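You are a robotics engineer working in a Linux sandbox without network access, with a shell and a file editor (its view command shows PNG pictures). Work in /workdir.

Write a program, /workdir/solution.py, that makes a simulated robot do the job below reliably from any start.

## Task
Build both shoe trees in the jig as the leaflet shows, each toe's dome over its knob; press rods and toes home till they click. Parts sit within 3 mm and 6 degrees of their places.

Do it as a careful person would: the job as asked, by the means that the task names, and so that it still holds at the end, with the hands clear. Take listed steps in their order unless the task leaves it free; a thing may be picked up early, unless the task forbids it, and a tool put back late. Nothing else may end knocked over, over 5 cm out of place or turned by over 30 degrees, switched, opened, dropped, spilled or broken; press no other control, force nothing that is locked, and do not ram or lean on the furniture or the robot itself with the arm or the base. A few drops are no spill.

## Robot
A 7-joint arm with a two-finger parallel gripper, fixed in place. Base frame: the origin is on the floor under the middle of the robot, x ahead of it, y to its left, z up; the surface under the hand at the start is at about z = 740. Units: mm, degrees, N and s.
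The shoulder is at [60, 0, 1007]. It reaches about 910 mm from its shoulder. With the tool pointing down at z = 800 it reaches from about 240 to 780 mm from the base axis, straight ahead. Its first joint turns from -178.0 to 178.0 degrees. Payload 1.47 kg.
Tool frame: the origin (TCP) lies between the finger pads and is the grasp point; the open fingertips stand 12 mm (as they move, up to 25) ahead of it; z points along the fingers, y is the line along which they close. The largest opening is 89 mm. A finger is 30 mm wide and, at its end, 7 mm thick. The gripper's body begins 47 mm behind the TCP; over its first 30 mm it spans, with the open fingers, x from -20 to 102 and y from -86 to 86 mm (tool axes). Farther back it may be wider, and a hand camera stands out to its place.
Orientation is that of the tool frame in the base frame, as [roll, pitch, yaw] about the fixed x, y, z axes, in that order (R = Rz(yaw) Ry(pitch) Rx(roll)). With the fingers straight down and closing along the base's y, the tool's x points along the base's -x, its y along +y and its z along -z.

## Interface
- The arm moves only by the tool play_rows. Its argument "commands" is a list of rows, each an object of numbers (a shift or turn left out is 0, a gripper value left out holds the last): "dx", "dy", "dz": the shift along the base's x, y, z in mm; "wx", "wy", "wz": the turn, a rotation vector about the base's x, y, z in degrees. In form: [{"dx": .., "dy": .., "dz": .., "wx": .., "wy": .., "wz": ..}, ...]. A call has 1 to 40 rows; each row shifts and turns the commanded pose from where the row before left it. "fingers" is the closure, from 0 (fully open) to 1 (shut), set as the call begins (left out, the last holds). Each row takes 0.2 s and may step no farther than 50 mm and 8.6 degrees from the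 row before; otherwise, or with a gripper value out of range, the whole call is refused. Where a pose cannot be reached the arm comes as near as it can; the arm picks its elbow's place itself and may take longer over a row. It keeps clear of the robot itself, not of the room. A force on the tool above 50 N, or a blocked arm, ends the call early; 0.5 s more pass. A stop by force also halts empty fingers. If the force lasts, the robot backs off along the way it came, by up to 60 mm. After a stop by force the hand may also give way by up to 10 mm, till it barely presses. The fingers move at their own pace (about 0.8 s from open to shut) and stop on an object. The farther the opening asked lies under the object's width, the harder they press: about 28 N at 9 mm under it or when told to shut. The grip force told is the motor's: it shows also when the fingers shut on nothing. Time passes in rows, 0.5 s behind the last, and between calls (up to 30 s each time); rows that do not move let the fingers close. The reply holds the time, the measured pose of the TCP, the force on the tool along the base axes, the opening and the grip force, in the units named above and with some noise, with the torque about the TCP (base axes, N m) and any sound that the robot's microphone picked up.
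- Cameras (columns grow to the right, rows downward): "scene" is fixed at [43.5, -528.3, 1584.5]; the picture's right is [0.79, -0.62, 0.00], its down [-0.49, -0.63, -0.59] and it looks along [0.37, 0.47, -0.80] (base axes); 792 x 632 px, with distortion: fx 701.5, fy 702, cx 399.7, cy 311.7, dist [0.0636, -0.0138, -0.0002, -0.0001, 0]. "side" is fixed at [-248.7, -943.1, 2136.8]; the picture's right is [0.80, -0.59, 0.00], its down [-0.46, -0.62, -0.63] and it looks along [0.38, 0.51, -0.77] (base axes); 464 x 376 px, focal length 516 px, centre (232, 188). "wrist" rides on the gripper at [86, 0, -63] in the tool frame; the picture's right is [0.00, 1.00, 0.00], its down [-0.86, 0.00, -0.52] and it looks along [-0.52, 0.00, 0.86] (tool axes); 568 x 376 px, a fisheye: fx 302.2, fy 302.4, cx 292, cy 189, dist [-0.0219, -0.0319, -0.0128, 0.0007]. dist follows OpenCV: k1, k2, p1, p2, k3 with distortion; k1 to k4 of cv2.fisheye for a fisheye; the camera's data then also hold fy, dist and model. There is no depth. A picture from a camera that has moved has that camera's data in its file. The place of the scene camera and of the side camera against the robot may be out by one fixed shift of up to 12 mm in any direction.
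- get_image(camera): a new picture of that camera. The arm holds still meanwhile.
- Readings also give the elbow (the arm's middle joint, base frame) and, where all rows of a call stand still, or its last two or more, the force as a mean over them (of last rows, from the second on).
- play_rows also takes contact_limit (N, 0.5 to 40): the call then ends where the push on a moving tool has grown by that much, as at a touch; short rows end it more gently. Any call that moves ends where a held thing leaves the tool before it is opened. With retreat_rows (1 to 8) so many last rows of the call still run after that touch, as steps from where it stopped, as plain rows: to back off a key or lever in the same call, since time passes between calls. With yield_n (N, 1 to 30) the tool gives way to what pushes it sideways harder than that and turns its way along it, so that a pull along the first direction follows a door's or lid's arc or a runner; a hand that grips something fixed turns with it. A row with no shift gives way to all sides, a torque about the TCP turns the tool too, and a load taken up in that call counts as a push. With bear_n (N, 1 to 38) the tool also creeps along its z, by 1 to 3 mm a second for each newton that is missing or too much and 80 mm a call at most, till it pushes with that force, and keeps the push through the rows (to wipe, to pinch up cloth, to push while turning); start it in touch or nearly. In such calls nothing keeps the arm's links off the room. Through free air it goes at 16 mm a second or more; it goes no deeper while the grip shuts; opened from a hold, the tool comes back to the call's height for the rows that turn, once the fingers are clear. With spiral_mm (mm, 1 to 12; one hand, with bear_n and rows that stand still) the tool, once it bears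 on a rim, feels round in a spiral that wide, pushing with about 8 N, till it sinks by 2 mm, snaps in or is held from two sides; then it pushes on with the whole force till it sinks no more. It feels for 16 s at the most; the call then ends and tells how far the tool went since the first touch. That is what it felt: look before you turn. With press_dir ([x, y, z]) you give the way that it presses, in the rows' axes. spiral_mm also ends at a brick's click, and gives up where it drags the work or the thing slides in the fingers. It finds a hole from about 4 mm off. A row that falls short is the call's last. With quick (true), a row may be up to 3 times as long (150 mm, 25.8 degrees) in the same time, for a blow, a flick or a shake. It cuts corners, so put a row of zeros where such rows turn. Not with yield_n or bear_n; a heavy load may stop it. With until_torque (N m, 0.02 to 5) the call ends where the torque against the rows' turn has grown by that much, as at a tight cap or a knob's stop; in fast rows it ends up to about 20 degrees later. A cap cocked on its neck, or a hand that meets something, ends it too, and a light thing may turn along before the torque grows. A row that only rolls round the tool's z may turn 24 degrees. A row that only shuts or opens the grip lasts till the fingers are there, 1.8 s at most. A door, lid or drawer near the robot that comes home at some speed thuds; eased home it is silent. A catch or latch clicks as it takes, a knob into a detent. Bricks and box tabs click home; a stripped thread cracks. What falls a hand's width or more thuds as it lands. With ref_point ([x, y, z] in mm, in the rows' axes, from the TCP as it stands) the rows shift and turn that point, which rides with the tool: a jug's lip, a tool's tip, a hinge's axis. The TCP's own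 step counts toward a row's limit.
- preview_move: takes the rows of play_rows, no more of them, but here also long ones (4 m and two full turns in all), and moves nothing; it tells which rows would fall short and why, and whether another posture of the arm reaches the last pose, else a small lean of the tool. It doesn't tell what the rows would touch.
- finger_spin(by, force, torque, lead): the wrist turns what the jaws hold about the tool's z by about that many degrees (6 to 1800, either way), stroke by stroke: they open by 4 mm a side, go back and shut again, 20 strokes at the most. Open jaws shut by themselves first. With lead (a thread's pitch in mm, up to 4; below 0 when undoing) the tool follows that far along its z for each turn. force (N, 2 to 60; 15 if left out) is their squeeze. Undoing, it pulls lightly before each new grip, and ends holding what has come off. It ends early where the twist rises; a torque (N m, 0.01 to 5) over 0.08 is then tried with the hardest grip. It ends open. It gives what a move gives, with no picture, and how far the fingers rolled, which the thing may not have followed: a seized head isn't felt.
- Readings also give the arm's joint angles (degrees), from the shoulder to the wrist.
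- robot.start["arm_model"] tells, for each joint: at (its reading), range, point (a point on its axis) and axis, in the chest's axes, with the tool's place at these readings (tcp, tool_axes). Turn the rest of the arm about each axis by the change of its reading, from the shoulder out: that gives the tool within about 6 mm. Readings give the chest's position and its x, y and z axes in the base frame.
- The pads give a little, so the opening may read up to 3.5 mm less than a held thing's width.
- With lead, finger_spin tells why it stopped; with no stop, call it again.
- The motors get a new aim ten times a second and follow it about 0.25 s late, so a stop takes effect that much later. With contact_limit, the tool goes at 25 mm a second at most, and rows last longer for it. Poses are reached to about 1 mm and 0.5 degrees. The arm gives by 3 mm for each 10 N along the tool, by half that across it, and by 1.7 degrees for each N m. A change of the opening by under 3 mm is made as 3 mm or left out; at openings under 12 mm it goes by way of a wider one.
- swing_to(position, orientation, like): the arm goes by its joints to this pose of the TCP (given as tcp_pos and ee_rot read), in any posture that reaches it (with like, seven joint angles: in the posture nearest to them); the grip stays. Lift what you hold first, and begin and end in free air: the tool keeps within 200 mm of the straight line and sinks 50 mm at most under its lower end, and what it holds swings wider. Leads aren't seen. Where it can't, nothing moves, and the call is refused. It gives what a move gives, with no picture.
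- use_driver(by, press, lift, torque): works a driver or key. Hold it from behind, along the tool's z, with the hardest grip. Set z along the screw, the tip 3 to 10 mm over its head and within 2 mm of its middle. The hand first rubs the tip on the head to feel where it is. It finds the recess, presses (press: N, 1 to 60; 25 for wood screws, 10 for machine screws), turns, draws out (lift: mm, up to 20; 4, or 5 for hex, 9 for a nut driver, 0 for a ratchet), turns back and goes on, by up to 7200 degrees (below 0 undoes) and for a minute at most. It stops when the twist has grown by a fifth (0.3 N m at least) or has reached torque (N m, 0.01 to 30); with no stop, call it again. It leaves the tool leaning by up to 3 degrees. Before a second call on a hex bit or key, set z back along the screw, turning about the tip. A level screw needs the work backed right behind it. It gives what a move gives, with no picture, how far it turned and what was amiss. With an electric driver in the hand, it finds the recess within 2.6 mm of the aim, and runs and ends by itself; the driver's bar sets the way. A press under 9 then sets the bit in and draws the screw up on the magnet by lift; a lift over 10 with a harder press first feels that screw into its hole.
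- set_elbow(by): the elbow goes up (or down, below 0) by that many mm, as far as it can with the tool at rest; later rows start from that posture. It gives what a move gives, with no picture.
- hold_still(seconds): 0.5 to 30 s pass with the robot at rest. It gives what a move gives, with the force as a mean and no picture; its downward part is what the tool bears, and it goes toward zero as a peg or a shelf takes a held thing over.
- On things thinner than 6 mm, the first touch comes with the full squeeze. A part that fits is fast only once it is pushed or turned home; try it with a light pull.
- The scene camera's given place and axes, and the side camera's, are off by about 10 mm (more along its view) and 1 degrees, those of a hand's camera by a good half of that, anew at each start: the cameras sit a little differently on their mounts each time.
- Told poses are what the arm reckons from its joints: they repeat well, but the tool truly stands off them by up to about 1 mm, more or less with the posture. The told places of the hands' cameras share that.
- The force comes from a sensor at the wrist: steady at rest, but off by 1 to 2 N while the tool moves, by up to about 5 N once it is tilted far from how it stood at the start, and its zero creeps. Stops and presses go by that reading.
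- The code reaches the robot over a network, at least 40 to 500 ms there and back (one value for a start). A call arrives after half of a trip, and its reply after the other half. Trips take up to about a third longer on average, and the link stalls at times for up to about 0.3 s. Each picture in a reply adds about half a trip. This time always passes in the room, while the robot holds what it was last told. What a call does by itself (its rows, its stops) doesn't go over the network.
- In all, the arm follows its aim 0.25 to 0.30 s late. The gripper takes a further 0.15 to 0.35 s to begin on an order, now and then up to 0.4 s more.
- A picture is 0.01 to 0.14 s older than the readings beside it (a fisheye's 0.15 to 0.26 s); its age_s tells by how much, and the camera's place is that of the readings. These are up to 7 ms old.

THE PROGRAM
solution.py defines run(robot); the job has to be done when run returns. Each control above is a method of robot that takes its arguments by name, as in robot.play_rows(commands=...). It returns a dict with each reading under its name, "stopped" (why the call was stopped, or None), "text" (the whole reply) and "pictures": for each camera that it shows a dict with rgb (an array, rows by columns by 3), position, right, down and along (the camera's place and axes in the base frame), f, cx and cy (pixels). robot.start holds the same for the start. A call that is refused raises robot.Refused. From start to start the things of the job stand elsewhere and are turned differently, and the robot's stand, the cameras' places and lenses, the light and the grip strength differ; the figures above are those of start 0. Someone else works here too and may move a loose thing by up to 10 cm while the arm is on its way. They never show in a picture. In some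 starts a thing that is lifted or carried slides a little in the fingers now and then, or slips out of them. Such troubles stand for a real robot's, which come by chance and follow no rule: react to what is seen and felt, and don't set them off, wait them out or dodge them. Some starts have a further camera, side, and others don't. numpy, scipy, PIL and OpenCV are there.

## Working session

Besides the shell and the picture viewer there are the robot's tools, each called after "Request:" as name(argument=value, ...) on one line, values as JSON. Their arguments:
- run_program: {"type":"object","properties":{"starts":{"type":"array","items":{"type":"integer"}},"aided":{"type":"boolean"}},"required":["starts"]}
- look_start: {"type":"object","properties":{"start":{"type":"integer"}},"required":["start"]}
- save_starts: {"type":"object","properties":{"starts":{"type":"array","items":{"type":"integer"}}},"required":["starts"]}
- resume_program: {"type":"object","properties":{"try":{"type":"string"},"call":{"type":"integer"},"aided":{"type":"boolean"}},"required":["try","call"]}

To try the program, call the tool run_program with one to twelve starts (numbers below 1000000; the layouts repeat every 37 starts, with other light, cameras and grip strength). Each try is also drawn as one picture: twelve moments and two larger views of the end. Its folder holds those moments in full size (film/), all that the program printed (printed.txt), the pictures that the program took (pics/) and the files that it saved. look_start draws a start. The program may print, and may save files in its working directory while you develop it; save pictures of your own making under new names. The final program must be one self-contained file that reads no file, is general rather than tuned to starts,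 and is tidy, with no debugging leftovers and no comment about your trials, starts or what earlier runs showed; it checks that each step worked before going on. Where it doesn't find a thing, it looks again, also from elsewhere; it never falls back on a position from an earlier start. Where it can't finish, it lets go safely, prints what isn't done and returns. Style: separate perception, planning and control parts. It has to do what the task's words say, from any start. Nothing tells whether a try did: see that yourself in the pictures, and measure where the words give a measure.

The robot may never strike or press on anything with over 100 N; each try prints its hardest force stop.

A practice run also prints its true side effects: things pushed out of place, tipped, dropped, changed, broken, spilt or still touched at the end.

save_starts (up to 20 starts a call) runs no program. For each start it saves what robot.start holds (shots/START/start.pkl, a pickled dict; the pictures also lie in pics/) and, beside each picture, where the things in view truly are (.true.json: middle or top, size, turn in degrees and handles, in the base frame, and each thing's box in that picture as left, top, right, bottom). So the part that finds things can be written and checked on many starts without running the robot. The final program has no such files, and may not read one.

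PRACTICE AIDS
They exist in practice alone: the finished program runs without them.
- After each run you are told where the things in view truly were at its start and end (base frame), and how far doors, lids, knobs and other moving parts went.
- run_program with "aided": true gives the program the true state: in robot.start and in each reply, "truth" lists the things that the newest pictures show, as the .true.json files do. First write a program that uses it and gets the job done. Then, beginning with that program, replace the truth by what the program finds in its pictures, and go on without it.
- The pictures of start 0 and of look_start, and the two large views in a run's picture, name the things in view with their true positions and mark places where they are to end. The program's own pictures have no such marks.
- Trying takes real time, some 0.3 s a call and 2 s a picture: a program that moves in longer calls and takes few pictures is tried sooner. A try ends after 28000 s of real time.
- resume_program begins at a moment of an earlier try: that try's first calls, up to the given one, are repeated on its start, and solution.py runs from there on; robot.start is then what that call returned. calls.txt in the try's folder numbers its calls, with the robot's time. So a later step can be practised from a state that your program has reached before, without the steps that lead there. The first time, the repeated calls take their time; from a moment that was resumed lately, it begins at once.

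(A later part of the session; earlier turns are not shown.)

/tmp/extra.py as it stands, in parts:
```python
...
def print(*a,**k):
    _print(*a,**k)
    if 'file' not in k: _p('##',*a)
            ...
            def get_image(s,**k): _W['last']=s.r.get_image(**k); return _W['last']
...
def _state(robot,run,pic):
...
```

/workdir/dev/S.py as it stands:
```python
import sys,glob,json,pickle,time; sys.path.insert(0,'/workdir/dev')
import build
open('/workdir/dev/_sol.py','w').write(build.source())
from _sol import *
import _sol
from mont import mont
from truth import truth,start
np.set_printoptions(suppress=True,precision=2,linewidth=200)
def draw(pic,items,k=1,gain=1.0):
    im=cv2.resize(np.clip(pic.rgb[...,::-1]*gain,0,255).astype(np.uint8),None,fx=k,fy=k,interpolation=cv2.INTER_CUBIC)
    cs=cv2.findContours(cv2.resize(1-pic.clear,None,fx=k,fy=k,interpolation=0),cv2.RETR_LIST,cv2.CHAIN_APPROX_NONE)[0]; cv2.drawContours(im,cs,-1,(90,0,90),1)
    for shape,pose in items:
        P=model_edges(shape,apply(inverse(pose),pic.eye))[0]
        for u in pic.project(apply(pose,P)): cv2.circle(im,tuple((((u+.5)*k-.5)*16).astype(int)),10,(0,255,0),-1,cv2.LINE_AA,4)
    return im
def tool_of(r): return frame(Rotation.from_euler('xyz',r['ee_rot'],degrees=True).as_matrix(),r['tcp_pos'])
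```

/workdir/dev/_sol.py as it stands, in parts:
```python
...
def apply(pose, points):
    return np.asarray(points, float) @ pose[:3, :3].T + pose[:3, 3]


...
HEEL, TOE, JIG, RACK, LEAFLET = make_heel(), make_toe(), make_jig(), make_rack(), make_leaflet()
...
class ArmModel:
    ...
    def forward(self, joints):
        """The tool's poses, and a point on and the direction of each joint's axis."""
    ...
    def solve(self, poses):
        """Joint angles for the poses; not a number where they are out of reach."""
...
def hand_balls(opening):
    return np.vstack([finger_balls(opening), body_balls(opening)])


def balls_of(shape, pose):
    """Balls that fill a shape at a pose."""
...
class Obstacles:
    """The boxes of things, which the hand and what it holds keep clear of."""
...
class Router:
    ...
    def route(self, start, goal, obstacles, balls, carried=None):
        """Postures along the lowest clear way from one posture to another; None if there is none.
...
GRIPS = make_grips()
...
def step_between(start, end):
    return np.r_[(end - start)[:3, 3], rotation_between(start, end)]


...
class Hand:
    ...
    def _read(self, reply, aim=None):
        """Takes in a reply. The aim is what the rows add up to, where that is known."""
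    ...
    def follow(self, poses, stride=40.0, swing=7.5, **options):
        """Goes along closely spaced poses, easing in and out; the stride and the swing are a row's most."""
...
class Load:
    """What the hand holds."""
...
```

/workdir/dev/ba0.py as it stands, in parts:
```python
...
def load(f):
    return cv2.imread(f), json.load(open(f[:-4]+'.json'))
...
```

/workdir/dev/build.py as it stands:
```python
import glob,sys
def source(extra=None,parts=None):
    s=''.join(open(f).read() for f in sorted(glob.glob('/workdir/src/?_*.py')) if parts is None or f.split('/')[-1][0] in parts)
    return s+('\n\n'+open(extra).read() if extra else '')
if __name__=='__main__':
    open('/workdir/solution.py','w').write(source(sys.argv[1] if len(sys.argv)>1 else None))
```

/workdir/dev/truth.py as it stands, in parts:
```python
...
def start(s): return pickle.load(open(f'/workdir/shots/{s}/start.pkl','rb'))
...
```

```bash
cd /workdir && sed -n 300,590p src/f_job.py
```

```text
            hand.gripped_at = None
        if not hand.gripped_at:
            raise Trouble('it slipped in the fingers')
        picture.clear[picture.covered(Thing(load.shape, self.load_pose()).solids, 4)] = 0
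        return picture

    def approach(self, thing, transfer):
        """Goes near a thing and looks at it; gives the tool's pose for the grip, or None if the plan is out of date."""
        before = thing.pose
        self.hand.set_opening(transfer.grip.opening)
        self.travel(transfer.tool @ shift(z=-BACK_OFF))
        pictures = [self.hand.picture()]
        for rack in self.known(RACK) * (thing.where == 'racked'):
            if self.confirm(rack, pictures) is False:
                self.forget(rack)
                raise Trouble('the rack is not where it was')
        if not self.confirm(thing, pictures, (1.5, 1.5, 0.3, 0.3, 0.3, 0.01) if thing.where == 'racked' else None):
            self.doubt(thing)
        tool = thing.pose @ inverse(before) @ transfer.tool
        change = step_between(transfer.tool, tool)
        return tool if np.linalg.norm(change[:3]) < 5 and np.linalg.norm(change[3:]) < 9 else None

    def take(self, thing, tool, grip):
        """Closes in on a thing, grips it and lifts it clear; failing that, leaves it where it was."""
        hand = self.hand
        hand.line(tool @ shift(z=10 - BACK_OFF))
        hand.trust_reading()
        if hand.feel(tool @ shift(z=-5), 5, 6) or hand.feel(tool, 1.5):
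            hand.line(moved(hand.aim, 0.5 * Z))
        self.forget(thing)
        gripping, in_hand = hand.aim, inverse(hand.pose) @ thing.pose
        seen = Thing(thing.shape, thing.pose)
        there = (self.confirm(seen, [hand.picture()], (2, 2, 0.3, 0.3, 0.3, 2), (6, 3, 2)) is not False
                 and distance(seen.centre, thing.centre) < 3 and distance(hand.pose[:3, 3], tool[:3, 3]) < 3.5)
        if there and hand.grip(grip.width):
            hand.line(moved(gripping, PARTS[thing.shape].lift * Z), 10)
            if hand.gripped_at:
                self.load = Load(thing.shape, grip, in_hand)
                self.inspect()
                return
            if not hand.is_empty():
                hand.feel(gripping, 1.5)
        hand.set_opening(grip.opening)
        hand.line(hand.aim @ shift(z=-BACK_OFF))
        if thing.where == 'racked':
            self.things.append(thing)
        raise Trouble('it did not stay between the fingers' if there else 'it was not between the fingers')

    def release(self, where):
        """Lets the load go where it is and backs away."""
        thing = Thing(self.load.shape, self.load_pose(), where)
        self.hand.set_opening(self.load.grip.opening)
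        self.load = None
        self.things.append(thing)
        self.hand.line(self.hand.aim @ shift(z=-BACK_OFF))
        return thing

    def put_down(self, tool):
        """Sets the load on the table, where it would be with the tool at this pose."""
        hand, place = self.hand, tool @ self.load.pose
        leeway = 0 if hand.gripped_at else SAG
        self.travel(moved(tool, (30 + leeway) * Z))
        if hand.gripped_at:
            self.inspect()
        tool = place @ inverse(self.load.pose)
        if not hand.feel(moved(tool, 6 * Z), 5, 5):
            hand.feel(moved(tool, -8 * Z), 1)
        if hand.gripped_at and hand.pose[2, 3] > tool[2, 3] + 10:
            self.failed.append(tool)
            raise Trouble('something is in the way on the table')
        sure = hand.gripped_at
        thing = self.release('loose')
        thing.pose = thing.shape.settled(thing.pose)
        if not sure:
            self.forget(thing)
            self.find_missing(thing.centre)

    def put_away(self):
        """Lets go of the load on a free part of the table."""
        tool = self.planner().parking(self.load.shape, self.load.pose, self.load.grip, self.hand.pose[:3, 3])
        if tool is None:
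            raise Trouble('there is no place to put it down')
        self.put_down(tool)

    def drag(self, thing):
        """Pulls a thing that cannot be gripped into the open, with the fingertips."""
        if not self.confirm(thing, self.views_of(thing.centre, 220, 2)):
            self.doubt(thing)
        hand, plan = self.hand, self.planner(thing).dragging(thing)
        if plan is None:
            self.forget(thing)
            raise Trouble('the hand cannot get at it')
        self.failed.append(plan.tool)
        hand.set_opening(plan.opening)
        self.travel(moved(plan.tool, 30 * Z))
        if plan.raking:
            hand.feel(moved(plan.tool, -3 * Z), 1.5)
            hand.line(moved(hand.aim, 2 * Z))
            if plan.sidestep.any() and hand.feel(moved(hand.aim, plan.sidestep), 1):
                hand.line(moved(hand.pose, -1.2 * unit(plan.sidestep)))
            hand.feel(moved(hand.aim, plan.pull), 4, 8)
            hand.line(moved(hand.aim, -4 * unit(plan.pull)), 4)
        elif hand.feel(moved(plan.tool, -12 * Z), 1.2):
            hand.line(moved(hand.aim, -3.5 * Z), 1)
            hand.feel(moved(hand.aim, plan.pull), 4, 15)
        hand.line(moved(hand.aim, 30 * Z), 10)
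        hand.trust_reading()
        self.forget(thing)
        self.find_missing(thing.centre + plan.pull / 2)

    def fetch(self, shape, goal):
        """Ends with a part of this shape in the hand, gripped so that it can go to the goal."""
        lift, rise = PARTS[shape].lift, PARTS[shape].entry + HOVER
        for _ in range(8):
            if not self.known(shape, 'loose', 'racked'):
                self.find_missing()
            things = self.known(shape, 'loose', 'racked')
            if not things:
                raise Stuck(f'no more {shape.name}s are to be found')
            plans = [(plan, thing) for thing in things
                     if (plan := self.planner(thing).transfer(thing, lift, goal, rise))]
            if not plans:
                self.drag(min(things, key=lambda thing: distance(thing.centre, self.arm.shoulder)))
                continue
            transfer, thing = min(plans, key=lambda plan: plan[0].cost)
            self.failed.append(transfer.tool)        # till it has worked
            tool = self.approach(thing, transfer)
            if tool is not None:
                self.take(thing, tool, transfer.grip)
            self.failed.pop()
            if tool is None:
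                continue
            if transfer.final:
                return
            tool = self.planner().stopover(shape, self.load.pose, transfer.grip, thing.centre, goal, rise)
            if tool is None:
                raise Trouble('there is no place to put it down for a new grip')
            self.put_down(tool)
        raise Trouble('no fit grip was reached')


class Builder(Handler):
    """Builds parts in, one at a time."""

    def places_for(self, shape):
        """Where parts of a shape go: each as what it goes into, and its pose in that thing's frame."""
        height, heels = PARTS[shape].height, self.known(HEEL, 'built in')
        if shape is HEEL:
            return [(self.jig, shift(x, 0, height)) for x in (-SOCKET_X, SOCKET_X)]
        if shape is TOE:        # a heel has play in its socket, so its toe is squared half way to the jig
            return [(heel, shift(z=height) @ turn(Z, rotation_between(heel.pose, self.jig.pose)[2] / 2))
                    for heel in heels]
        return [(heel, shift(x, 0, height)) for heel in heels for x in (-HOLE_X, HOLE_X)]

    def insert(self, base, place):
        """Lowers the load into its place, given in the frame of what it goes into, till it touches bottom."""
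        hand, load = self.hand, self.load
        entry = PARTS[load.shape].entry
        costs, tools = self.planner().leaving(load.shape, load.pose, load.grip, [base.pose @ place], entry + HOVER)
        if np.isinf(costs[0]) or not load.grip.fits:
            self.put_away()
            raise Trouble('it cannot be built in as it is gripped')
        goal, known = tools[0] @ load.pose, base.pose
        place, closing = inverse(known) @ goal, unit(tools[0, :3, 1] * (1, 1, 0))

        def tool_at(height, along=0, across=0):
            return moved(goal @ inverse(load.pose), height * Z + along * np.cross(closing, Z) + across * closing)

        self.travel(tool_at(entry + HOVER))
        for aside in SEARCH:
            picture = self.inspect()
            if load.shape is not TOE:
                self.confirm(base, [picture], (2, 2, 0.2, 0.1, 0.1, 2), (5, 3, 2), edges=55)
            goal = base.pose @ place
            if load.shape is not ROD:        # only a bare heel shows well enough for the fit to be built on
                base.pose = known
            hand.line(tool_at(entry + HOVER - 3, *aside), 5)
            hand.trust_reading()
            if not hand.feel(tool_at(entry - 9, *aside), 1.2) and not hand.feel(tool_at(7, *aside), 4):
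                hand.feel(tool_at(-6, *aside), 1.2)
            if (self.load_pose() - goal)[2, 3] < entry - 7 or hand.is_empty():
                return
            hand.line(tool_at(entry + HOVER), 5)
        hand.gripped_at = None
        raise Trouble('it did not go in')

    def stands(self, thing):
        """Whether a thing is seen at its pose; failing that from here, it is looked at from other sides."""
        return (self.is_seen(thing, [self.hand.picture()])
                or any(self.is_seen(thing, [picture]) for picture in self.views_of(thing.centre, 190, 3)))

    def press_home(self, thing):
        """Presses on a part's top with the shut fingertips."""
        hand = self.hand
        tool = self.planner(thing).pressing(apply(thing.pose, PARTS[thing.shape].top), hand.pose)
        if tool is None:
            raise Trouble('its top is out of reach')
        hand.set_opening(0)
        self.travel(moved(tool, 25 * Z))
        if hand.feel(moved(tool, 8 * Z), 4) or hand.feel(moved(tool, -4 * Z), 1.2):
            hand.press(40, hand.pose[2, 3] - tool[2, 3] + 2)
        hand.line(moved(tool, 50 * Z), 10)

    def build_in(self, shape, base, place):
        """Gets a part into its place, whatever goes wrong on the way."""
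        hand, part = self.hand, PARTS[shape]
        thing, clicks, troubled, deadline = None, hand.clicks, False, hand.time + PATIENCE
        for _ in range(12):
            if hand.time > deadline:
                break
            try:
                if troubled:
                    thing = self.recover(shape, base.pose @ place) or thing
                if thing is None:
                    if not self.load:
                        self.fetch(shape, base.pose @ place)
                    clicks = hand.clicks
                    self.insert(base, place)
                    if part.top and hand.gripped_at:
                        hand.press(16, (self.load_pose() - base.pose @ place)[2, 3] + 5)
                    thing = self.release('built in')
                    thing.pose = base.pose @ place
                if not self.stands(thing):
                    self.forget(thing)
                    thing = None
                    raise Trouble('it is not seen in its place')
                if part.top and hand.clicks == clicks:
                    self.press_home(thing)
                    if hand.clicks == clicks:
                        raise Trouble('it did not click')
                return
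            except Trouble as trouble:
                print(f'Trouble with a {shape.name}: {trouble}.')
                troubled = True
        raise Stuck(f'a {shape.name} could not be built in')

    def recover(self, shape, goal):
        """Comes clear after a mishap, puts down what has slipped in the fingers, and finds what has gone astray.

        Gives the part, if it has dropped into its own place.
        """
        hand = self.hand
        near = hand.pose[:3, 3]
        if self.load and hand.is_empty():
            self.load = None
        hand.feel(moved(hand.aim, 30 * Z), 5, 10)
        if self.load and not hand.gripped_at:
            self.put_away()
        if self.missing(shape) and not self.load and distance(near[:2], goal[:2, 3]) < 130:
            thing = Thing(shape, goal, 'built in')
            self.things.append(thing)
            if self.stands(thing):
                return thing
            self.forget(thing)
        if not self.load:
            self.find_missing(near)
        return None

    def withdraw(self):
        """Lets go of what is held, and takes the hand well clear of the work."""
        if self.load and self.hand.is_empty():
            self.load = None
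        for _ in range(3):
            with contextlib.suppress(Trouble):
                if self.load:
                    self.put_away()
                self.travel(looking_at(apply(self.jig.pose, 100 * Z), heading(-self.jig.pose[:, 1]), 40, 380))
                return self.hand.set_opening(WIDE_OPEN)


def run(robot):
    builder, undone = Builder(robot), list(PARTS)
    try:
        builder.survey()
        for shape in PARTS:
            for base, place in builder.places_for(shape):
                builder.build_in(shape, base, place)
            undone.remove(shape)
        if not all(map(builder.stands, builder.known(TOE, 'built in'))):
            undone.append(TOE)
            raise Stuck('a toe is no longer seen in its place')
    except (Stuck, robot.Refused) as trouble:
        print(f'Stopped, as {trouble}. Not done: the {", ".join(shape.name + "s" for shape in undone)}.')
    else:
        print('Both shoe trees are built.')
    if builder.jig:
        builder.withdraw()
```

```bash
cd /workdir && cat dev/log.py && cat dev/show.py && cat dev/x_wall.py && cat dev/audit.py && head -c 1500 runs/042_start249/calls.txt
```

```text
import pickle as _pk, sys as _sys, time as _tm
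np.set_printoptions(suppress=True,precision=1,linewidth=220)
_LOG=[]; _W={}; _OUT=open('trace.txt','w',buffering=1)
def _p(*a): print(f"{_W['w'].hand.reply['t']:.0f}" if 'w' in _W and hasattr(_W['w'],'hand') else '',*a,file=_OUT)
_print=print
def print(*a,**k):
    _print(*a,**k)
    if 'file' not in k: _p('##',*a)
def _stack():
    f=_sys._getframe(2); n=[]
    while f:
        if f.f_code.co_name[0] not in '_<' and f.f_code.co_name!='run': n.append(f.f_code.co_name)
        if f.f_code.co_name=='run': break
        f=f.f_back
    return n
def _wrap(c,n,after=None,before=None):
    o=getattr(c,n) if c else globals()[n]
    def _f(*a,**k):
        if before: before(*a,**k)
        try: r=o(*a,**k)
        except Trouble as e:
            if n in('travel',): _p('  !travel',e,a[1][:3,3],a[1][:3,2].round(2))
            raise
        if after: after(r,*a,**k)
        return r
    setattr(c,n,_f) if c else globals().__setitem__(n,_f)
_wrap(Scout,'__init__',before=lambda s,r:_W.update(w=s))
_gi=None
def _pic(r,h,camera='wrist'):
    w=_W['w']; d=_W['last']; tr=d.get('truth'); d=dict(d['pictures'][camera]); d['rgb']=cv2.imencode('.png',np.asarray(d['rgb']))[1]
    _LOG.append(dict(tag='<'.join(_stack()[:3]),t=h.reply['t'],data=d,tool=h.pose if camera=='wrist' else None,opening=h.opening,mount=h.mount_error,truth=tr,table=w.table,
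        things=[(t.shape.name,t.pose,t.where) for t in w.things],load=w.load and (w.load.shape.name,w.load.pose)))
    if tr and w.load:
        c=apply(h.pose@w.load.pose,w.load.shape.centre); T=tr['things'] if isinstance(tr,dict) else tr
        T=[t for t in T if w.load.shape.name in t['name'].replace('spring ferrule','ferrule')]
        if T:
            t=min(T,key=lambda t:distance(t['centre'],c)); _p('   truth-est(tool)',(np.array(t['centre'])-c)@h.pose[:3,:3],'tilt',t.get('tilt'),round(angle_between((h.pose@w.load.pose)[:3,2],Z),1))
def _picb(h,camera='wrist'):
    if not hasattr(h.robot,'_patched'):
        class R:
            _patched=1
            def __init__(s,r): s.r=r
            def __getattr__(s,n): return getattr(s.r,n)
            def get_image(s,**k): _W['last']=s.r.get_image(**k); return _W['last']
        h.robot=R(h.robot)
_wrap(Hand,'picture',_pic,_picb)
def _rows(r,h,steps,**k):
    st=_stack(); rp=h.reply
    if r or rp.get('heard') or 'press' in st[:1] or 'set_opening' in st[:1] and k.get('fingers')==1:
        _p('  ','<'.join([s for s in st if s not in('line','follow')][:2]),h.pose[:3,3],'F',h.force,'w',h.opening,(r or '').replace("the force on the tool changed by as much as was asked; the commanded pose now lies on the row's line, as far along as the tool got",'TOUCH')[:150],rp.get('heard',''),h.joints.round() if r and 'blocked' in r else '')
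_wrap(Hand,'rows',_rows)
_wrap(Hand,'swing',lambda r,h,*a:_p('   swing',r,h.joints.round()) if not r else None)
def _ref(r,pictures,shape,*a,**k):
    st=_stack()
    if st[0] in('confirm','inspect','measure_load'): _p(f'  #{len(_LOG)-1}','<'.join(st[:2]),shape.name,r[1].values,round(r[1].support,2),r[1].sought)
_wrap(None,'refine',_ref)
_wrap(None,'explain',lambda r,*a:_p('   explain',r[0].shape.name,r[0].centre,r[0].pose[2,:3].round(1),round(r[1],2)) if r[1]>0.3 else None)
_wrap(None,'calibrate',lambda r,*a:_p('cal',r[2].values[:6],round(r[2].support,2)))
_wrap(Scout,'travel')
_wrap(Handler,'approach',before=lambda w,th,tr:_p('approach',th.shape.name,th.centre,'cost',round(tr.cost,1),'final',tr.final,'w',tr.grip.width,'z',tr.tool[:3,2].round(1)))
_wrap(Handler,'put_down',before=lambda w,tool:_p('put_down',(tool@w.load.pose)[:3,3],(tool@w.load.pose)[2,:3].round(1),'z',tool[:3,2].round(1)))
def _ins(r,w,base,place): _p(' inserted',(inverse(base.pose@place)@w.load_pose())[:3,3],'w',w.hand.opening,'tilt',round(angle_between(w.load_pose()[:3,2],Z),1))
_wrap(Builder,'insert',_ins)
_run=run
def run(robot):
    t0=_tm.process_time()
    try: _run(robot)
    finally:
        _p('END cpu',round(_tm.process_time()-t0)); _pk.dump(_LOG,open('log.pkl','wb'))
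_wrap(Handler,'drag',before=lambda w,th:_p('drag',th.shape.name,th.centre))
import sys; sys.path.insert(0,'/workdir/dev')
from S import *
SH={s.name:s for s in (HEEL,TOE,ROD,SPRING,FERRULE,JIG,RACK,LEAFLET,PEDESTAL)}
def raw(run):
    if not run.startswith('runs') and not run.startswith('/'): run=sorted(glob.glob(f'/workdir/runs/*_start{run}'))[-1]
    return pickle.load(open(run+'/log.pkl','rb'))
def pic_of(e):
    d=dict(e['data']); d['rgb']=cv2.imdecode(d['rgb'],1)
    return Picture(d,e['tool'],e['opening'],e['mount']) if e['tool'] is not None else Picture(d)
def things_of(e): return [Thing(SH[n],p,w) for n,p,w in e['things']]
def drawn(e,over=True):
    p=pic_of(e); items=[(t.shape,t.pose) for t in things_of(e)[1:] if p.has_view_of(t.centre) and t.shape not in (JIG,LEAFLET)]
    if e['load']: items.append((SH[e['load'][0]],e['tool']@e['load'][1]))
    return draw(p,items if over else [])
if __name__=='__main__':
    L=raw(sys.argv[1]); idx=eval(sys.argv[2]) if len(sys.argv)>2 else range(len(L)); cols=int(sys.argv[3]) if len(sys.argv)>3 else 4
    crop=int(sys.argv[4]) if len(sys.argv)>4 else 90
    mont([drawn(L[i],len(sys.argv)<6)[:,crop:568-crop] for i in idx],'/workdir/out/m1.png',cols,labels=[f"{i} {L[i]['tag']}" for i in idx])
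def _state(robot,run,pic):
    st=_pk.load(open('/workdir/shots/72/start.pkl','rb')); L=_pk.load(open('/workdir/runs/'+run+'/log.pkl','rb')); e=L[pic]
    SH={s.name:s for s in (HEEL,TOE,ROD,SPRING,FERRULE,JIG,RACK,LEAFLET,PEDESTAL)}
    robot.start.update({k:st[k] for k in ('arm_model','chest axes','chest position') if k not in robot.start})
    b=Builder(robot); b.things=[Thing(SH[n],p,w) for n,p,w in e['things']]; b.table=e['table']; b.jig=b.known(JIG)[0]; b.hand.mount_error=e['mount']
    def pic_of(x):
        d=dict(x['data']); d['rgb']=cv2.imdecode(d['rgb'],1); return Picture(d,x['tool'],x['opening'],e['mount'])
    b.known(LEAFLET)[0].pose=find_leaflet([pic_of(x) for x in L[:11]],b.jig.pose)
    return b
# where the program's picture of the table differs from the truth, and what else happened in each run
import sys,re; sys.path.insert(0,'/workdir/dev')
from show import *
NM={'heel block':'heel','toe block':'toe','brass rod':'rod','coil spring':'spring','spring ferrule':'ferrule','rod holder':'rack'}
for run in sys.argv[1:]:
    L=raw(run); out=[]; told=set(); final={}
    for i,e in enumerate(L):
        tr=e['truth']; T=(tr['things'] if isinstance(tr,dict) else tr) or []
        if i<11: continue
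        K=things_of(e)
        for t in T:
            n=NM.get(t['name'])
            if not n or n=='rack': continue
            c=np.array(t['centre'])
            if e['load'] and e['load'][0]==n and distance(apply(e['tool']@e['load'][1],SH[n].centre),c)<25: continue
            if e['tag'].startswith('take') and distance(e['tool'][:3,3],c)<60: continue
            ks=[k for k in K if k.shape.name==n]
            if not ks: continue
            k=min(ks,key=lambda k:distance(k.centre,c)); d=distance(k.centre,c); dt=abs(angle_between(k.pose[:3,2],Z)-t.get('tilt',0)); dt=min(dt,abs(180-dt)) if k.shape.round else dt
            if k.where=='built in': bad=distance(k.centre[:2],c[:2])>(9.5 if n=="heel" else 4) or dt>2.5 and n!='ferrule' or abs(k.centre[2]-c[2])>5
            else: bad=d>9 or dt>8
            key=(n,tuple((c/8).round()))
            if bad and key not in told: told.add(key); out.append(f"   #{i} t={e['t']:.0f} {n} true {c} tilt {t.get('tilt')} vs {k.where} d={d:.0f} {e['tag'][:22]}")
    tr=open(sorted(glob.glob(f'/workdir/runs/*_start{run}'))[-1]+'/trace.txt').read().splitlines() if not run.startswith('runs') else open(run+'/trace.txt').read().splitlines()
    n_ins=sum('inspect<insert' in l for l in tr)//2
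    odd=[l[:150] for l in tr if '##' in l or 'blocked' in l or 'its limit' in l or 'swing False' in l or ' drag ' in l or 'fell short' in l or 'travel<' in l and 'left the tool' not in l]
    print(run,'insert looks',n_ins,'put_downs',sum(' put_down [' in l for l in tr)); print('\n'.join(out[:8]+['   '+l for l in odd if 'Both' not in l]))
1 1.4 s play_rows
2 5.2 s swing_to
3 8.5 s play_rows
4 8.5 s get_image
5 10.4 s swing_to
6 12.7 s play_rows
7 12.8 s get_image
8 15.4 s play_rows
9 15.5 s get_image
10 17.0 s swing_to
11 19.3 s play_rows
12 19.4 s get_image
13 20.8 s swing_to
14 23.1 s play_rows
15 23.1 s get_image
16 29.2 s swing_to
17 33.6 s play_rows
18 33.7 s get_image
19 35.1 s swing_to
20 38.0 s play_rows
21 38.1 s get_image
22 41.3 s play_rows
23 41.4 s get_image
24 43.5 s play_rows
25 43.6 s get_image
26 46.5 s play_rows
27 46.6 s get_image
28 49.6 s play_rows
29 49.6 s get_image
30 53.1 s play_rows
31 60.2 s play_rows
32 60.4 s get_image
33 61.8 s play_rows
34 65.4 s play_rows
35 67.3 s play_rows
36 67.3 s get_image
37 69.3 s play_rows
38 71.1 s play_rows
39 71.2 s get_image
40 77.2 s play_rows
41 77.3 s get_image
42 79.5 s play_rows
43 83.8 s play_rows
44 85.8 s play_rows
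45 88.4 s play_rows
46 90.1 s play_rows
47 91.9 s play_rows
48 92.0 s get_image
49 93.5 s play_rows
50 97.6 s play_rows
51 97.7 s get_image
52 99.0 s play_rows
53 102.5 s play_rows
54 104.3 s play_rows
55 104.6 s get_image
56 107.1 s play_rows
57 108.9 s play_rows
58 109.0 s get_image
59 114.8 s play_rows
60 114.8 s get_image
61 116.8 s play_rows
62 119.2 s play_rows
63 124.9 s play_rows
64 127.9 s play_rows
65 129.5 s play_rows
66 131.1 s play_rows
67 133.0 s play_rows
68 137.1 s play_rows
69 138.9 s play_rows
70 139.0 s get_image
71 142.0 s play_rows
72 142.1 s get_image
73 144.1 s swing_to
74 147.1 s play_rows
75 147.2 s get_ima
```

```bash
cd /workdir && awk '$1>=790 && $1<=900' runs/042_start249/trace.txt | cut -c1-220; awk '$2>=800 && $2<=875' runs/042_start249/calls.txt
```

```text
791    set_opening<press_home [ 507.   -25.2 1041.9] F [ 0.5 -0.3 -0.7] w 0.0   
799    feel<press_home [ 509.3  -26.7 1035. ] F [ 0.4 -0.3  0.6] w 0.0 stopped in row 12: TOUCH  
800    press<press_home [ 509.6  -26.7 1034.9] F [ 0.3 -0.1  3. ] w 0.0   
800    press<press_home [ 509.1  -26.5 1034.9] F [ 0.5 -0.3  3.8] w 0.0   
801    press<press_home [ 510.   -26.5 1034.6] F [ 0.2 -0.2  7. ] w 0.0   
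802    press<press_home [ 509.4  -27.  1034.6] F [ 0.6 -0.1  9.4] w 0.0   
803    press<press_home [ 509.6  -26.7 1034.6] F [ 0.5 -0.4 12.2] w 0.0   
804    press<press_home [ 510.1  -26.4 1034.5] F [ 0.7 -0.2 14.1] w 0.0   
805    press<press_home [ 510.   -27.3 1033.9] F [ 1.1 -0.2 16.2] w 0.0   
806    press<press_home [ 509.5  -26.3 1033.4] F [ 0.6 -0.3 18.4] w 0.0  snap 
810 approach toe [310.9 425.6 755.1] cost 5.7 final False w 77 z [ 0.6  0.  -0.8]
823   #99 confirm<approach toe [ 0.2 -0.1 -0.6 -0.3  0.1 -0.4  0.1] 0.99 330
830   #100 confirm<take toe [-0.6  0.5  0.3  0.1 -0.1  0.   0.2] 0.91 240
832    set_opening<grip [313.8 423.8 769.7] F [1.  0.1 0.2] w 76.4   
834    truth-est(tool) [ 0.4  0.5 -0.2] tilt 103 103.2
834   #101 inspect<take toe [ 0.3  0.7  0.  -0.2 -0.4 -0.3  0. ] 0.83 219
834   #101 inspect<take toe [ 0.4  0.8  0.1 -0.2 -0.4 -0.2  0.1] 0.88 219
834 put_down [486.6 473.  740. ] [-0.  0.  1.] z [-0.6  0.7 -0.3]
844    truth-est(tool) [ 0.5 -0.  -0.1] tilt 1 0.3
844   #102 inspect<put_down toe [-0.1  0.1  0.  -0.1 -0.1 -0.1  0. ] 0.92 220
844   #102 inspect<put_down toe [-0.1  0.1  0.  -0.1 -0.1 -0.1  0. ] 0.92 220
849    feel<put_down [494.  464.  796.6] F [-0.1 -2.2 -4.2] w 76.4 stopped in row 11: TOUCH  
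853 approach toe [485.6 475.2 803. ] cost 0.0 final True w 74 z [ 0. -0. -1.]
864   #103 confirm<approach toe [-0.2 -0.3  0.1  0.  -0.   0.   0. ] 0.99 305
870   #104 confirm<take toe [ 0.1 -0.3 -0.1  0.2  0.1  0.   0.2] 0.99 371
873    set_opening<grip [492.8 467.1 822.4] F [ 0.2 -0.1 -0.3] w 71.8   
874    take<fetch [492.4 466.9 852.2] F [ 0.  -0.2 -1.8] w 64.0 stopped in row 6: the held thing left the tool; the commanded pose is now the measured one  
878    feel<take [492.8 467.  846.8] F [ 0.5  0.2 -0.2] w 64.0 stopped in row 8: TOUCH  
882 ## Trouble with a toe: it did not stay between the fingers.
894    explain toe [485.7 473.7 802.9] [-0.  0.  1.] 0.95
399 800.5 s play_rows
400 801.3 s play_rows
401 802.2 s play_rows
402 803.0 s play_rows
403 803.9 s play_rows
404 804.7 s play_rows
405 805.6 s play_rows
406 807.6 s play_rows
407 809.9 s play_rows
408 816.8 s play_rows
409 822.9 s play_rows
410 823.0 s get_image
411 824.3 s play_rows
412 827.7 s play_rows
413 829.6 s play_rows
414 829.7 s get_image
415 831.6 s play_rows
416 833.5 s play_rows
417 833.5 s get_image
418 844.0 s play_rows
419 844.1 s get_image
420 846.2 s play_rows
421 848.9 s play_rows
422 850.8 s play_rows
423 852.6 s play_rows
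424 854.2 s play_rows
425 856.0 s swing_to
426 863.5 s play_rows
427 863.6 s get_image
428 864.9 s play_rows
429 868.3 s play_rows
430 870.2 s play_rows
431 870.3 s get_image
432 872.8 s play_rows
433 874.3 s play_rows
```

View /workdir/runs/042_start249/film.png

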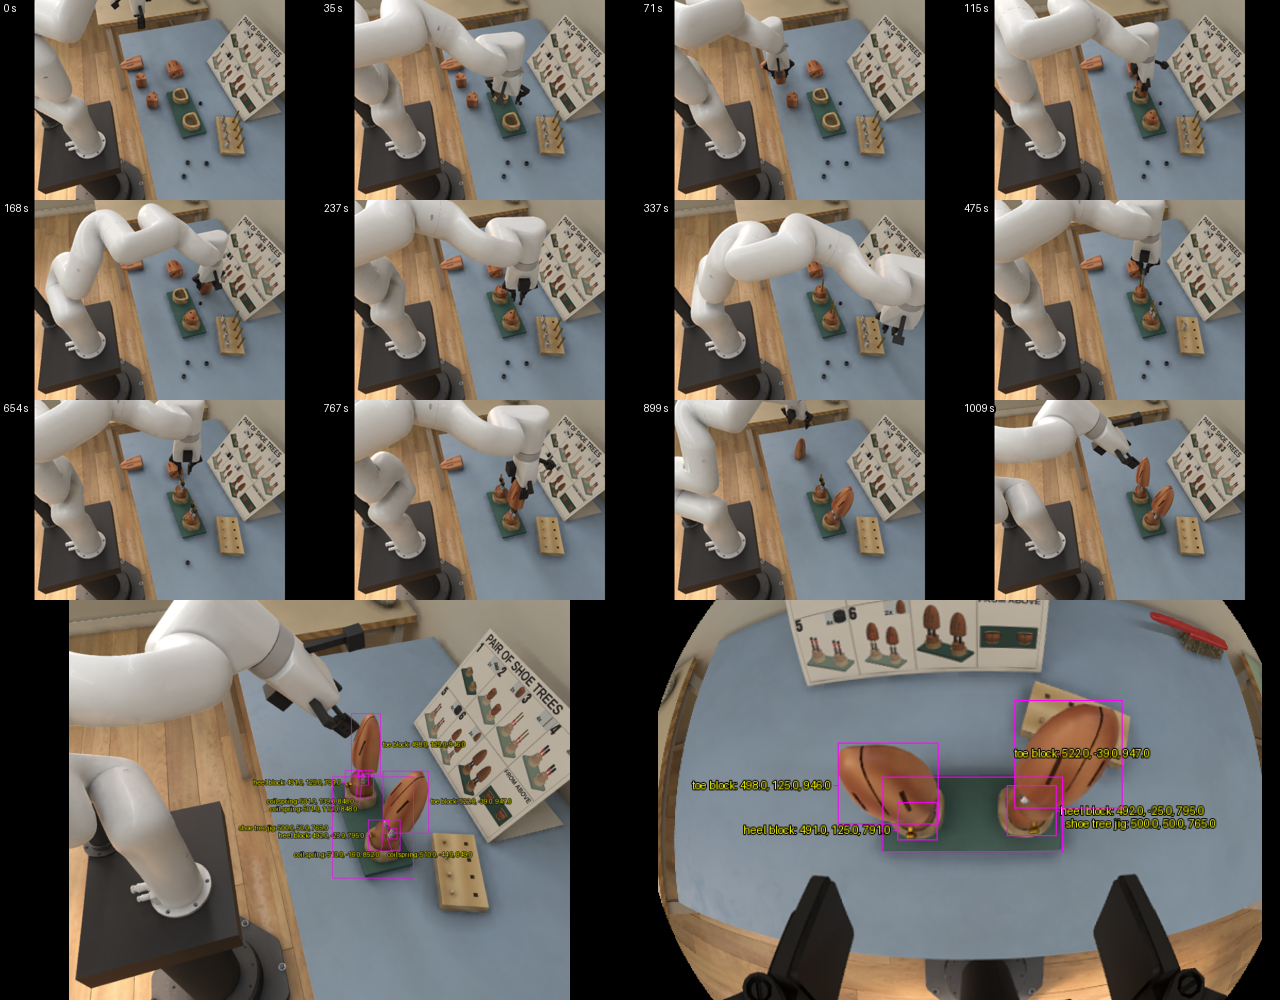

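```bash
cd /workdir && cat > /tmp/x1.py <<'EOF'
def run(robot):
    print(robot.start['joint angles'],robot.start['elbow'],robot.start['tcp_pos'],robot.start['ee_rot'])
    for c in ('scene','side'):
        try: robot.get_image(camera=c)
        except Exception as e: print(e)
EOF
cat dev/log.py dev/x_wall.py /tmp/x1.py > /tmp/extra.py; python3 dev/build.py /tmp/extra.py; sed -n 288,342p src/d_plan.py
```

```text
    return [Grip(turn(Y, 90) @ across.pose @ shift(aside), length, length + 12, 2.0, False) for aside in (-12, 0, 12)]


def either_side(*leans):
    return sorted({side * lean for lean in leans for side in (-1, 1)})


def leaves_room(shape, grip):
    """Whether the gripper's body stays clear of the thing that it holds."""
    balls = body_balls(grip.opening)
    return (np.linalg.norm(apply(grip.pose, balls[:, :3])[:, None] - shape.points, axis=2) - balls[:, 3:]).min() > 3


def make_grips():
    all_round = range(-180, 180, 15)
    slight, strong, square = either_side(0, 10, 20), either_side(30, 45), either_side(90)
    sideways = either_side(*range(45, 136, 15))
    heel = (grips_at((0, -4, -12), 0, slight + strong, 54, 72, 12)
            + grips_at((0, 9, -14), 90, slight + strong, 60.5, 78, 10, cost=1.5)
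            + grips_at((0, -4, -32), 0, all_round, 54, 72, 10, cost=1.0, fits=False)
            + grips_at((0, 2.5, -42), 90, either_side(*range(60, 181, 15)), 46.5, 66, 10, cost=1.0, fits=False))
    for side in (-1, 1):
        heel += grips_at((-5.2 * side, 2.1, -40), 62 * side, sideways, 54.6, 72, 14, cost=1.5, fits=False)
    for grip in grips_at((0, 0, 0), 0, all_round, HEEL_HEIGHT, WIDE_OPEN, 5, cost=2.0, fits=False):
        grip.pose = shift(0, -1, -HEEL_HEIGHT / 2) @ turn(Y, 90) @ grip.pose
        heel.append(grip)
    toe = (grips_at((0, -8, 76), 0, slight, 74, WIDE_OPEN, 10)
           + grips_at((0, -7, 60), 0, strong, 76, WIDE_OPEN, 10)
           + grips_at((0, -2, 84), 90, slight, 37, 60, 14, cost=2.0, fits=False)
           + grips_at((0, -7, 55), 0, range(-180, 180, 10), 77, WIDE_OPEN, 10, cost=0.5, fits=False)
           + grips_at((0, -5, 55), 0, either_side(40, 50, 60, 70), 77, WIDE_OPEN, 7, cost=1.5, aside=-6, fits=False)
           + grips_at((0, 1, 45), 90, either_side(45, 60, 75), 45, 66, 14, cost=1.5, fits=False))
    for roll in either_side(10, 17, 24, 30):
        rolled = grips_at((0, -7, 35), roll, sideways, 77, WIDE_OPEN, 9 + abs(roll) / 6, 1 + abs(roll) / 8, fits=False)
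        toe += [grip for grip in rolled if grip.pose[1, 2] > 0]
    rod = grips_at((0, 0, 42), 0, slight + strong, 7, 20, 14, both_ways=False)
    for along, opening, cost in ((12, 20, 1.0), (12, 13, 2.0), (45, 13, 3.0)):
        rod += grips_at((0, 0, along), 0, [90], 7, opening, 2.1, cost, both_ways=False)
    for along in (55, 61):
        rod += grips_at((0, 0, along), 0, [90], 7, 14, 2.1, along / 15, fits=False, both_ways=False)
    for along, lean in itertools.product((-45, -25, 0, 25, 45), (-60, 60)):
        rod += grips_at((0, 0, along), 0, [lean], 7, 16, 2.3, 3.0, aside=-13.7, fits=False, both_ways=False)
    spring = (grips_at((0, 0, 12), 0, slight + strong, 13.6, 26, 10, both_ways=False)
              + grips_at((0, 0, 5), 0, square, 13.6, 26, 4.5, cost=1.0, both_ways=False)
              + grips_at((0, 0, 3), 0, either_side(60), 13.6, 22, 4.6, cost=1.5, aside=-12.2, both_ways=False)
              + grips_at((0, 0, 3), 0, either_side(45), 13.6, 22, 3.9, cost=2.0, aside=-11.1, both_ways=False)
              + end_grips(SPRING_LENGTH, 4.5))
    ferrule = (grips_at((0, 0, 0), 0, [0], 16, 28, 4.3, both_ways=False)
               + grips_at((0, 0, 0), 0, square, 16, 28, 6, cost=1.5, both_ways=False)
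               + end_grips(FERRULE_LENGTH, 5.5))
    for lean, aside, depth in ((10, 6, 2.8), (20, 8, 2.0), (45, 11, 2.2), (45, -10.3, 4.7), (60, -11.4, 5.5)):
        opening = 24 if aside < 0 else 28
        ferrule += grips_at((0, 0, 0), 0, either_side(lean), 16, opening, depth, lean / 40, aside, both_ways=False)
    return {shape: [grip for grip in grips if leaves_room(shape, grip)]
            for shape, grips in ((HEEL, heel), (TOE, toe), (ROD, rod), (SPRING, spring), (FERRULE, ferrule))}
```

Request:
resume_program(try="042_start249", call=422, aided=true)

```text
start 249: the program ran to its end; ended at 851 s after 2 calls; force stops 0; side effects: st toe1 is still touched; picture: runs/043_start249/film.png
truly, at the start (base frame, mm): heel block middle [336.0, 280.0, 775.0], turned 173.0 degrees; coil spring middle [635.0, -56.0, 790.0], turned 72.0 degrees; spring ferrule middle [430.0, -185.0, 746.0], turned -178.0 degrees; coil spring middle [623.0, -94.0, 790.0], turned 72.0 degrees; spring ferrule middle [589.0, 77.0, 746.0], turned -6.0 degrees; heel block middle [366.0, 137.0, 775.0], turned 160.0 degrees; coil spring middle [610.0, -132.0, 790.0], turned 72.0 degrees; spring ferrule middle [398.0, -231.0, 746.0], turned 109.0 degrees; coil spring middle [598.0, -170.0, 790.0], turned 72.0 degrees; spring ferrule middle [502.0, -207.0, 746.0], turned 43.0 degrees; brass rod middle [681.0, -71.0, 799.0], turned 72.0 degrees; brass rod middle [668.0, -109.0, 799.0], turned 72.0 degrees; toe block middle [311.0, 426.0, 755.0], turned -95.0 degrees; brass rod middle [656.0, -147.0, 799.0], turned 72.0 degrees; brass rod middle [644.0, -185.0, 799.0], turned 72.0 degrees; toe block middle [533.0, 337.0, 755.0], turned 177.0 degrees
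truly, at the end (base frame, mm): heel block middle [492.0, -25.0, 793.0], turned -91.0 degrees; coil spring middle [506.0, -42.0, 849.0], turned 137.0 degrees; heel block middle [491.0, 125.0, 791.0], turned -91.0 degrees; coil spring middle [506.0, -14.0, 851.0], turned 122.0 degrees; toe block middle [485.0, 475.0, 803.0], turned -140.0 degrees; toe block middle [511.0, -32.0, 948.0], turned -92.0 degrees; shoe tree jig middle [500.0, 50.0, 765.0], turned -90.0 degrees
[-3.3, 76.2, 52.2, 72.1, 18.2, 67.0, -114.6] [354.1, 24.2, 1046.1] [494.2, 464.0, 796.6] [-179.5, -70.7, 129.9]
```

View /workdir/runs/043_start249/film.png

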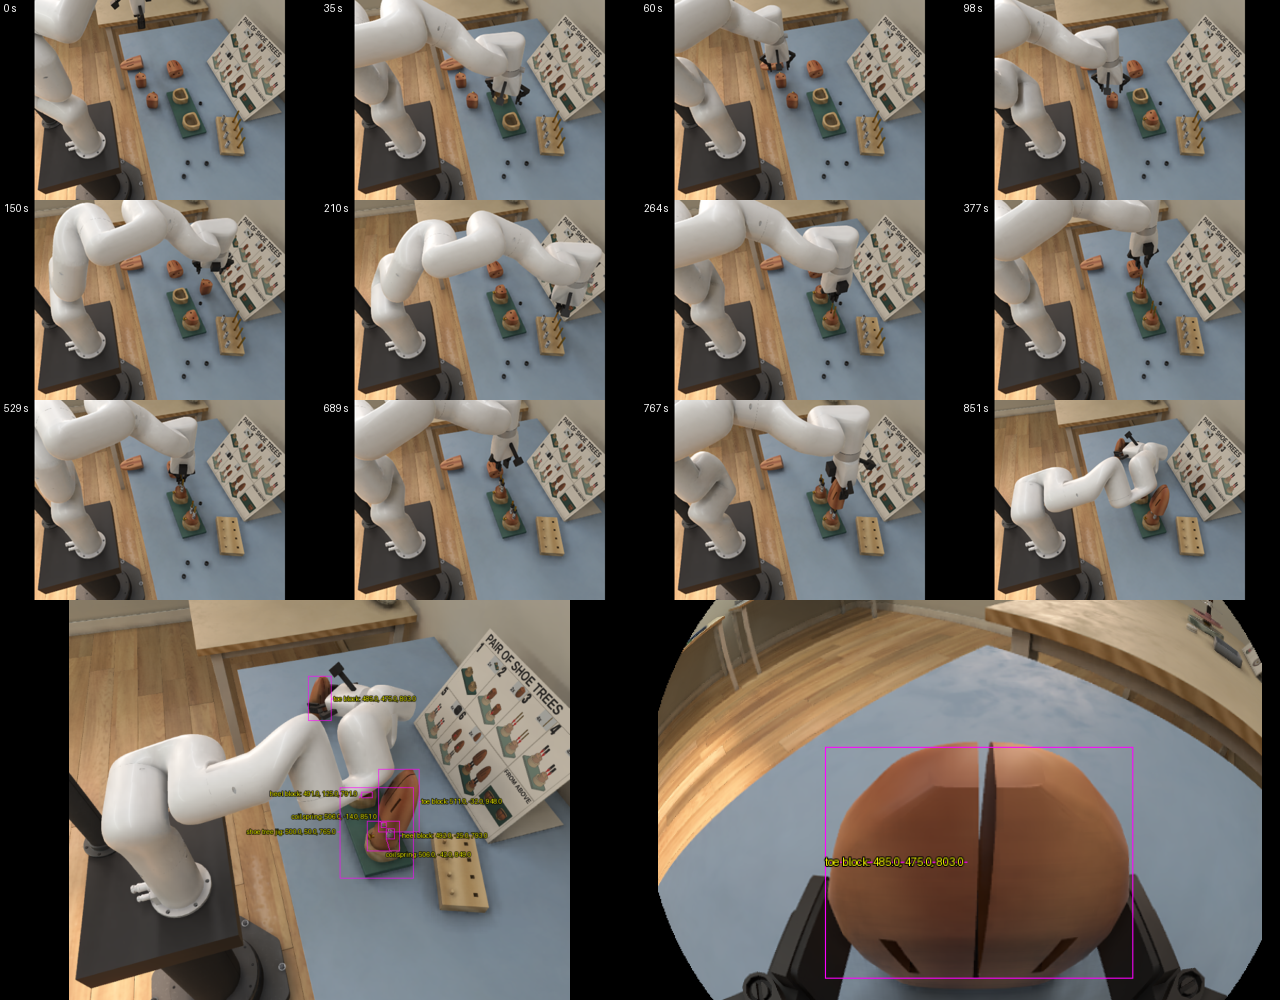

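```bash
cd /workdir && grep -rn "set_elbow" --include=*.py . | head -5; ls dev; python3 - <<'EOF'
import pickle
s=pickle.load(open('/workdir/shots/72/start.pkl','rb'))
print(s['arm_model'])
EOF
```

```text
S.py
_sol.py
audit.py
ba0.py
ba1.py
build.py
ed.py
fit1.py
lib.py
log.py
mont.py
shape.py
show.py
t_cal.py
t_carry.py
t_far.py
t_find.py
t_heel.py
t_jig.py
t_leaf.py
t_plan.py
t_refind.py
t_rod.py
t_shots.py
t_small.py
t_wall.py
t_yaw.py
tr.sh
truth.py
x1.py
x2.py
x3.py
x_drag.py
x_drop.py
x_press.py
x_resume.py
x_wall.py
{'at': [58.7, -5.0, 0.97, 108.25, 0.09, 76.72, -120.33], 'range': [[-175.0, 175.0], [-116.0, 118.0], [-175.0, 175.0], [-3.0, 181.0], [-175.0, 175.0], [-95.0, 178.0], [-175.0, 175.0]], 'point': [[60.0, 0.0, 0.0], [60.0, 0.0, 0.0], [46.7, -21.8, 291.9], [73.1, 23.3, 296.5], [250.5, 326.4, 293.4], [250.5, 326.4, 293.4], [288.9, 392.0, 196.4]], 'axis': [[0.0, 0.0, 1.0], [-0.8544, 0.5196, 0.0], [-0.0453, -0.0744, 0.9962], [-0.8631, 0.505, -0.0015], [0.4919, 0.84, -0.2292], [-0.8629, 0.5053, 0.0001], [0.0002, 0.0005, -1.0]], 'slides': [False, False, False, False, False, False, False], 'tcp': [288.9, 392.1, 46.6], 'tool_axes': [[-1.0, 0.0005, -0.0002], [0.0005, 1.0, 0.0005], [0.0002, 0.0005, -1.0]]}
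```

```bash
cd /workdir && cat > /tmp/x1.py <<'EOF'
def run(robot):
    b=_state(robot,'042_start249',101); h=b.hand
    L=_pk.load(open('/workdir/runs/042_start249/log.pkl','rb')); e=L[101]
    b.load=Load(TOE,GRIPS[TOE][0],e['load'][1]); h.gripped_at=h.opening
    print('start',h.joints,h.reply['elbow'])
    pose=L[102]['tool']; load=b.load
    balls=np.vstack([hand_balls(h.opening),balls_of(load.shape,load.pose)])
    goal=b.arm.solve(pose[None])[0]; way=b.router.route(h.joints,goal,Obstacles(b.things),balls,apply(load.pose,load.shape.centre))
    print('goal',goal,len(way))
    poses=b.arm.forward(way)[0]; rec=[(h.pose,h.joints)]
    for k in range(0,len(way),12):
        h.follow(list(poses[k:k+12]),30); rec.append((h.pose,h.joints))
        print(k,h.joints,h.reply['elbow'],way[min(k+11,len(way)-1)])
        if abs(h.joints[2])>20:
            p=h.pose; t=h.time
            h._read(robot.set_elbow(by=300)); print(' elbow',h.joints,h.reply['elbow'],step_between(p,h.pose),h.time-t,h.reply['text'][:300]); rec.append((h.pose,h.joints))
    _pk.dump((rec,poses,way),open('rec.pkl','wb'))
EOF
cat dev/log.py dev/x_wall.py /tmp/x1.py > /tmp/extra.py; python3 dev/build.py /tmp/extra.py
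```

```text
(no output)
```

Request:
resume_program(try="042_start249", call=417, aided=true)

```text
start 249: the program ran to its end; ended at 858 s after 17 calls; force stops 0; side effects: st toe0 is still touched; picture: runs/044_start249/film.png
truly, at the start (base frame, mm): heel block middle [336.0, 280.0, 775.0], turned 173.0 degrees; coil spring middle [635.0, -56.0, 790.0], turned 72.0 degrees; spring ferrule middle [430.0, -185.0, 746.0], turned -178.0 degrees; coil spring middle [623.0, -94.0, 790.0], turned 72.0 degrees; spring ferrule middle [589.0, 77.0, 746.0], turned -6.0 degrees; heel block middle [366.0, 137.0, 775.0], turned 160.0 degrees; coil spring middle [610.0, -132.0, 790.0], turned 72.0 degrees; spring ferrule middle [398.0, -231.0, 746.0], turned 109.0 degrees; coil spring middle [598.0, -170.0, 790.0], turned 72.0 degrees; spring ferrule middle [502.0, -207.0, 746.0], turned 43.0 degrees; brass rod middle [681.0, -71.0, 799.0], turned 72.0 degrees; brass rod middle [668.0, -109.0, 799.0], turned 72.0 degrees; toe block middle [311.0, 426.0, 755.0], turned -95.0 degrees; brass rod middle [656.0, -147.0, 799.0], turned 72.0 degrees; brass rod middle [644.0, -185.0, 799.0], turned 72.0 degrees; toe block middle [533.0, 337.0, 755.0], turned 177.0 degrees
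truly, at the end (base frame, mm): heel block middle [491.0, -25.0, 791.0], turned -89.0 degrees; coil spring middle [501.0, -39.0, 848.0], turned 139.0 degrees; spring ferrule middle [501.0, 139.0, 877.0], turned 17.0 degrees; coil spring middle [501.0, 139.0, 848.0], turned -91.0 degrees; heel block middle [491.0, 125.0, 791.0], turned -91.0 degrees; coil spring middle [500.0, 112.0, 848.0], turned -97.0 degrees; spring ferrule middle [501.0, 111.0, 877.0], turned -30.0 degrees; coil spring middle [500.0, -11.0, 848.0], turned 124.0 degrees; spring ferrule middle [501.0, -39.0, 877.0], turned -107.0 degrees; brass rod middle [500.0, -39.0, 855.0], turned -88.0 degrees; brass rod middle [500.0, -11.0, 855.0], turned -74.0 degrees; toe block middle [485.0, 474.0, 833.0], turned -140.0 degrees; brass rod middle [500.0, 111.0, 855.0], turned -61.0 degrees; brass rod middle [501.0, 139.0, 855.0], turned -76.0 degrees; toe block middle [497.0, -25.0, 946.0], turned -90.0 degrees; shoe tree jig middle [500.0, 50.0, 765.0], turned -90.0 degrees
ot: [-174.4, 22.4, 157.1]
ft_force: [0.5, 0.0, -1.1]
torque: [0.0, 0.06, -0.01]
gripper_width: 76.4
finger_force: 27.7
joint angles: [44.6, 23.1, 22.3, 109.5, -36.3, 60.3, -68.7]
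elbow: [159.8, 125.9, 1256.9]
out of reach, approached as far as the arm can:
36 [ 40.2  35.3  22.6  89.1 -21.4  75.5 -76. ] [205.9, 150.1, 1218.0] [ 57.7  33.1   0.   89.6  -9.3  73.  -83.7]
 elbow [ 40.2  35.2  22.6  89.2 -21.4  75.5 -76. ] [205.9, 150.1, 1218.0] [-0.2  0.   0.1 -0.1 -0.1  0. ] 1.0 t: 845.1
tcp_pos: [377.7, 439.3, 847.0]
ee_rot: [-164.7, 9.4, 146.7]
ft_force: [0.3, -0.6, -1.3]
torque: [0.07, 0.03, -0.01]
gripper_width: 76.4
finger_force: 27.6
joint angles: [40.2, 35.2, 22.6, 89.2, -21.4, 75.5, -76.0]
elbow: [205.9, 150.1, 1218.0]
out of reach, approached as far as the arm can:
48 [ 33.7  45.9  24.1  70.3  -8.1  88.3 -81.1] [250.9, 152.9, 1176.9] [ 49.1  43.9   0.   69.8   6.7  88.7 -89.9]
 elbow [ 43.1  43.9   9.3  70.3   1.2  87.9 -86.5] [230.1, 171.0, 1182.1] [-0.2  0.2  0.  -0.1 -0.1 -0. ] 1.1000000000000227 t: 847.9
tcp_pos: [406.8, 444.4, 859.8]
ee_rot: [-157.8, -6.3, 136.0]
ft_force: [0.2, -1.0, -2.1]
torque: [0.11, 0.06, -0.05]
gripper_width: 76.4
finger_force: 27.6
joint angles: [43.1, 43.9, 9.3, 70.3, 1.2, 87.9, -86.5]
elbow: [230.1, 171.0, 1182.1]
out of reach, approached as far as the arm can: r
60 [ 33.   52.6  13.6  58.5  14.   95.  -90.3] [274.9, 154.0, 1143.9] [ 40.3  51.7   0.   58.5  23.4  96.5 -94.7]
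72 [ 22.5  55.2  19.2  61.7  26.8  90.1 -98.2] [302.0, 119.2, 1133.2] [  32.9   53.9    0.    61.    40.7   94.7 -104. ]
84 [  12.2   57.2   26.    71.    39.9   80.2 -114.4] [320.9, 80.0, 1126.1] [  27.7   54.6    0.    69.2   58.7   89.9 -121. ]
 elbow [  20.7   55.5   11.9   69.2   50.1   85.9 -118.2] [309.2, 106.1, 1130.1] [-0.1  0.1 -0.2 -0.2  0.1  0.5] 1.2000000000000455 t: 854.2
tcp_pos: [483.6, 460.3, 858.2]
ee_rot: [-165.3, -63.5, 120.5]
ft_force: [-0.3, -1.7, -5.2]
torque: [0.5, 0.4, -0.21]
gripper_width: 76.4
finger_force: 27.3
joint angles: [20.7, 55.5, 11.9, 69.2, 50.1, 85.9, -118.2]
elbow: [309.2, 106.1, 1130.1]
out of reach, approached as far as the arm can
96 [  18.3   57.4   12.9   72.3   57.3   83.  -128.1] [317.1, 97.1, 1122.0] [  26.2   56.9    0.    71.5   66.4   88.6 -130.5]
108 [  18.4   59.3   12.9   71.6   57.    82.4 -129.1] [320.1, 98.9, 1112.9] [  26.3   58.8    0.    70.7   66.5   88.1 -131.5]
120 [  18.4   59.4   12.9   71.5   57.    82.4 -129.1] [320.1, 99.0, 1111.9] [  26.3   58.9    0.    70.7   66.5   88.1 -131.6]
```

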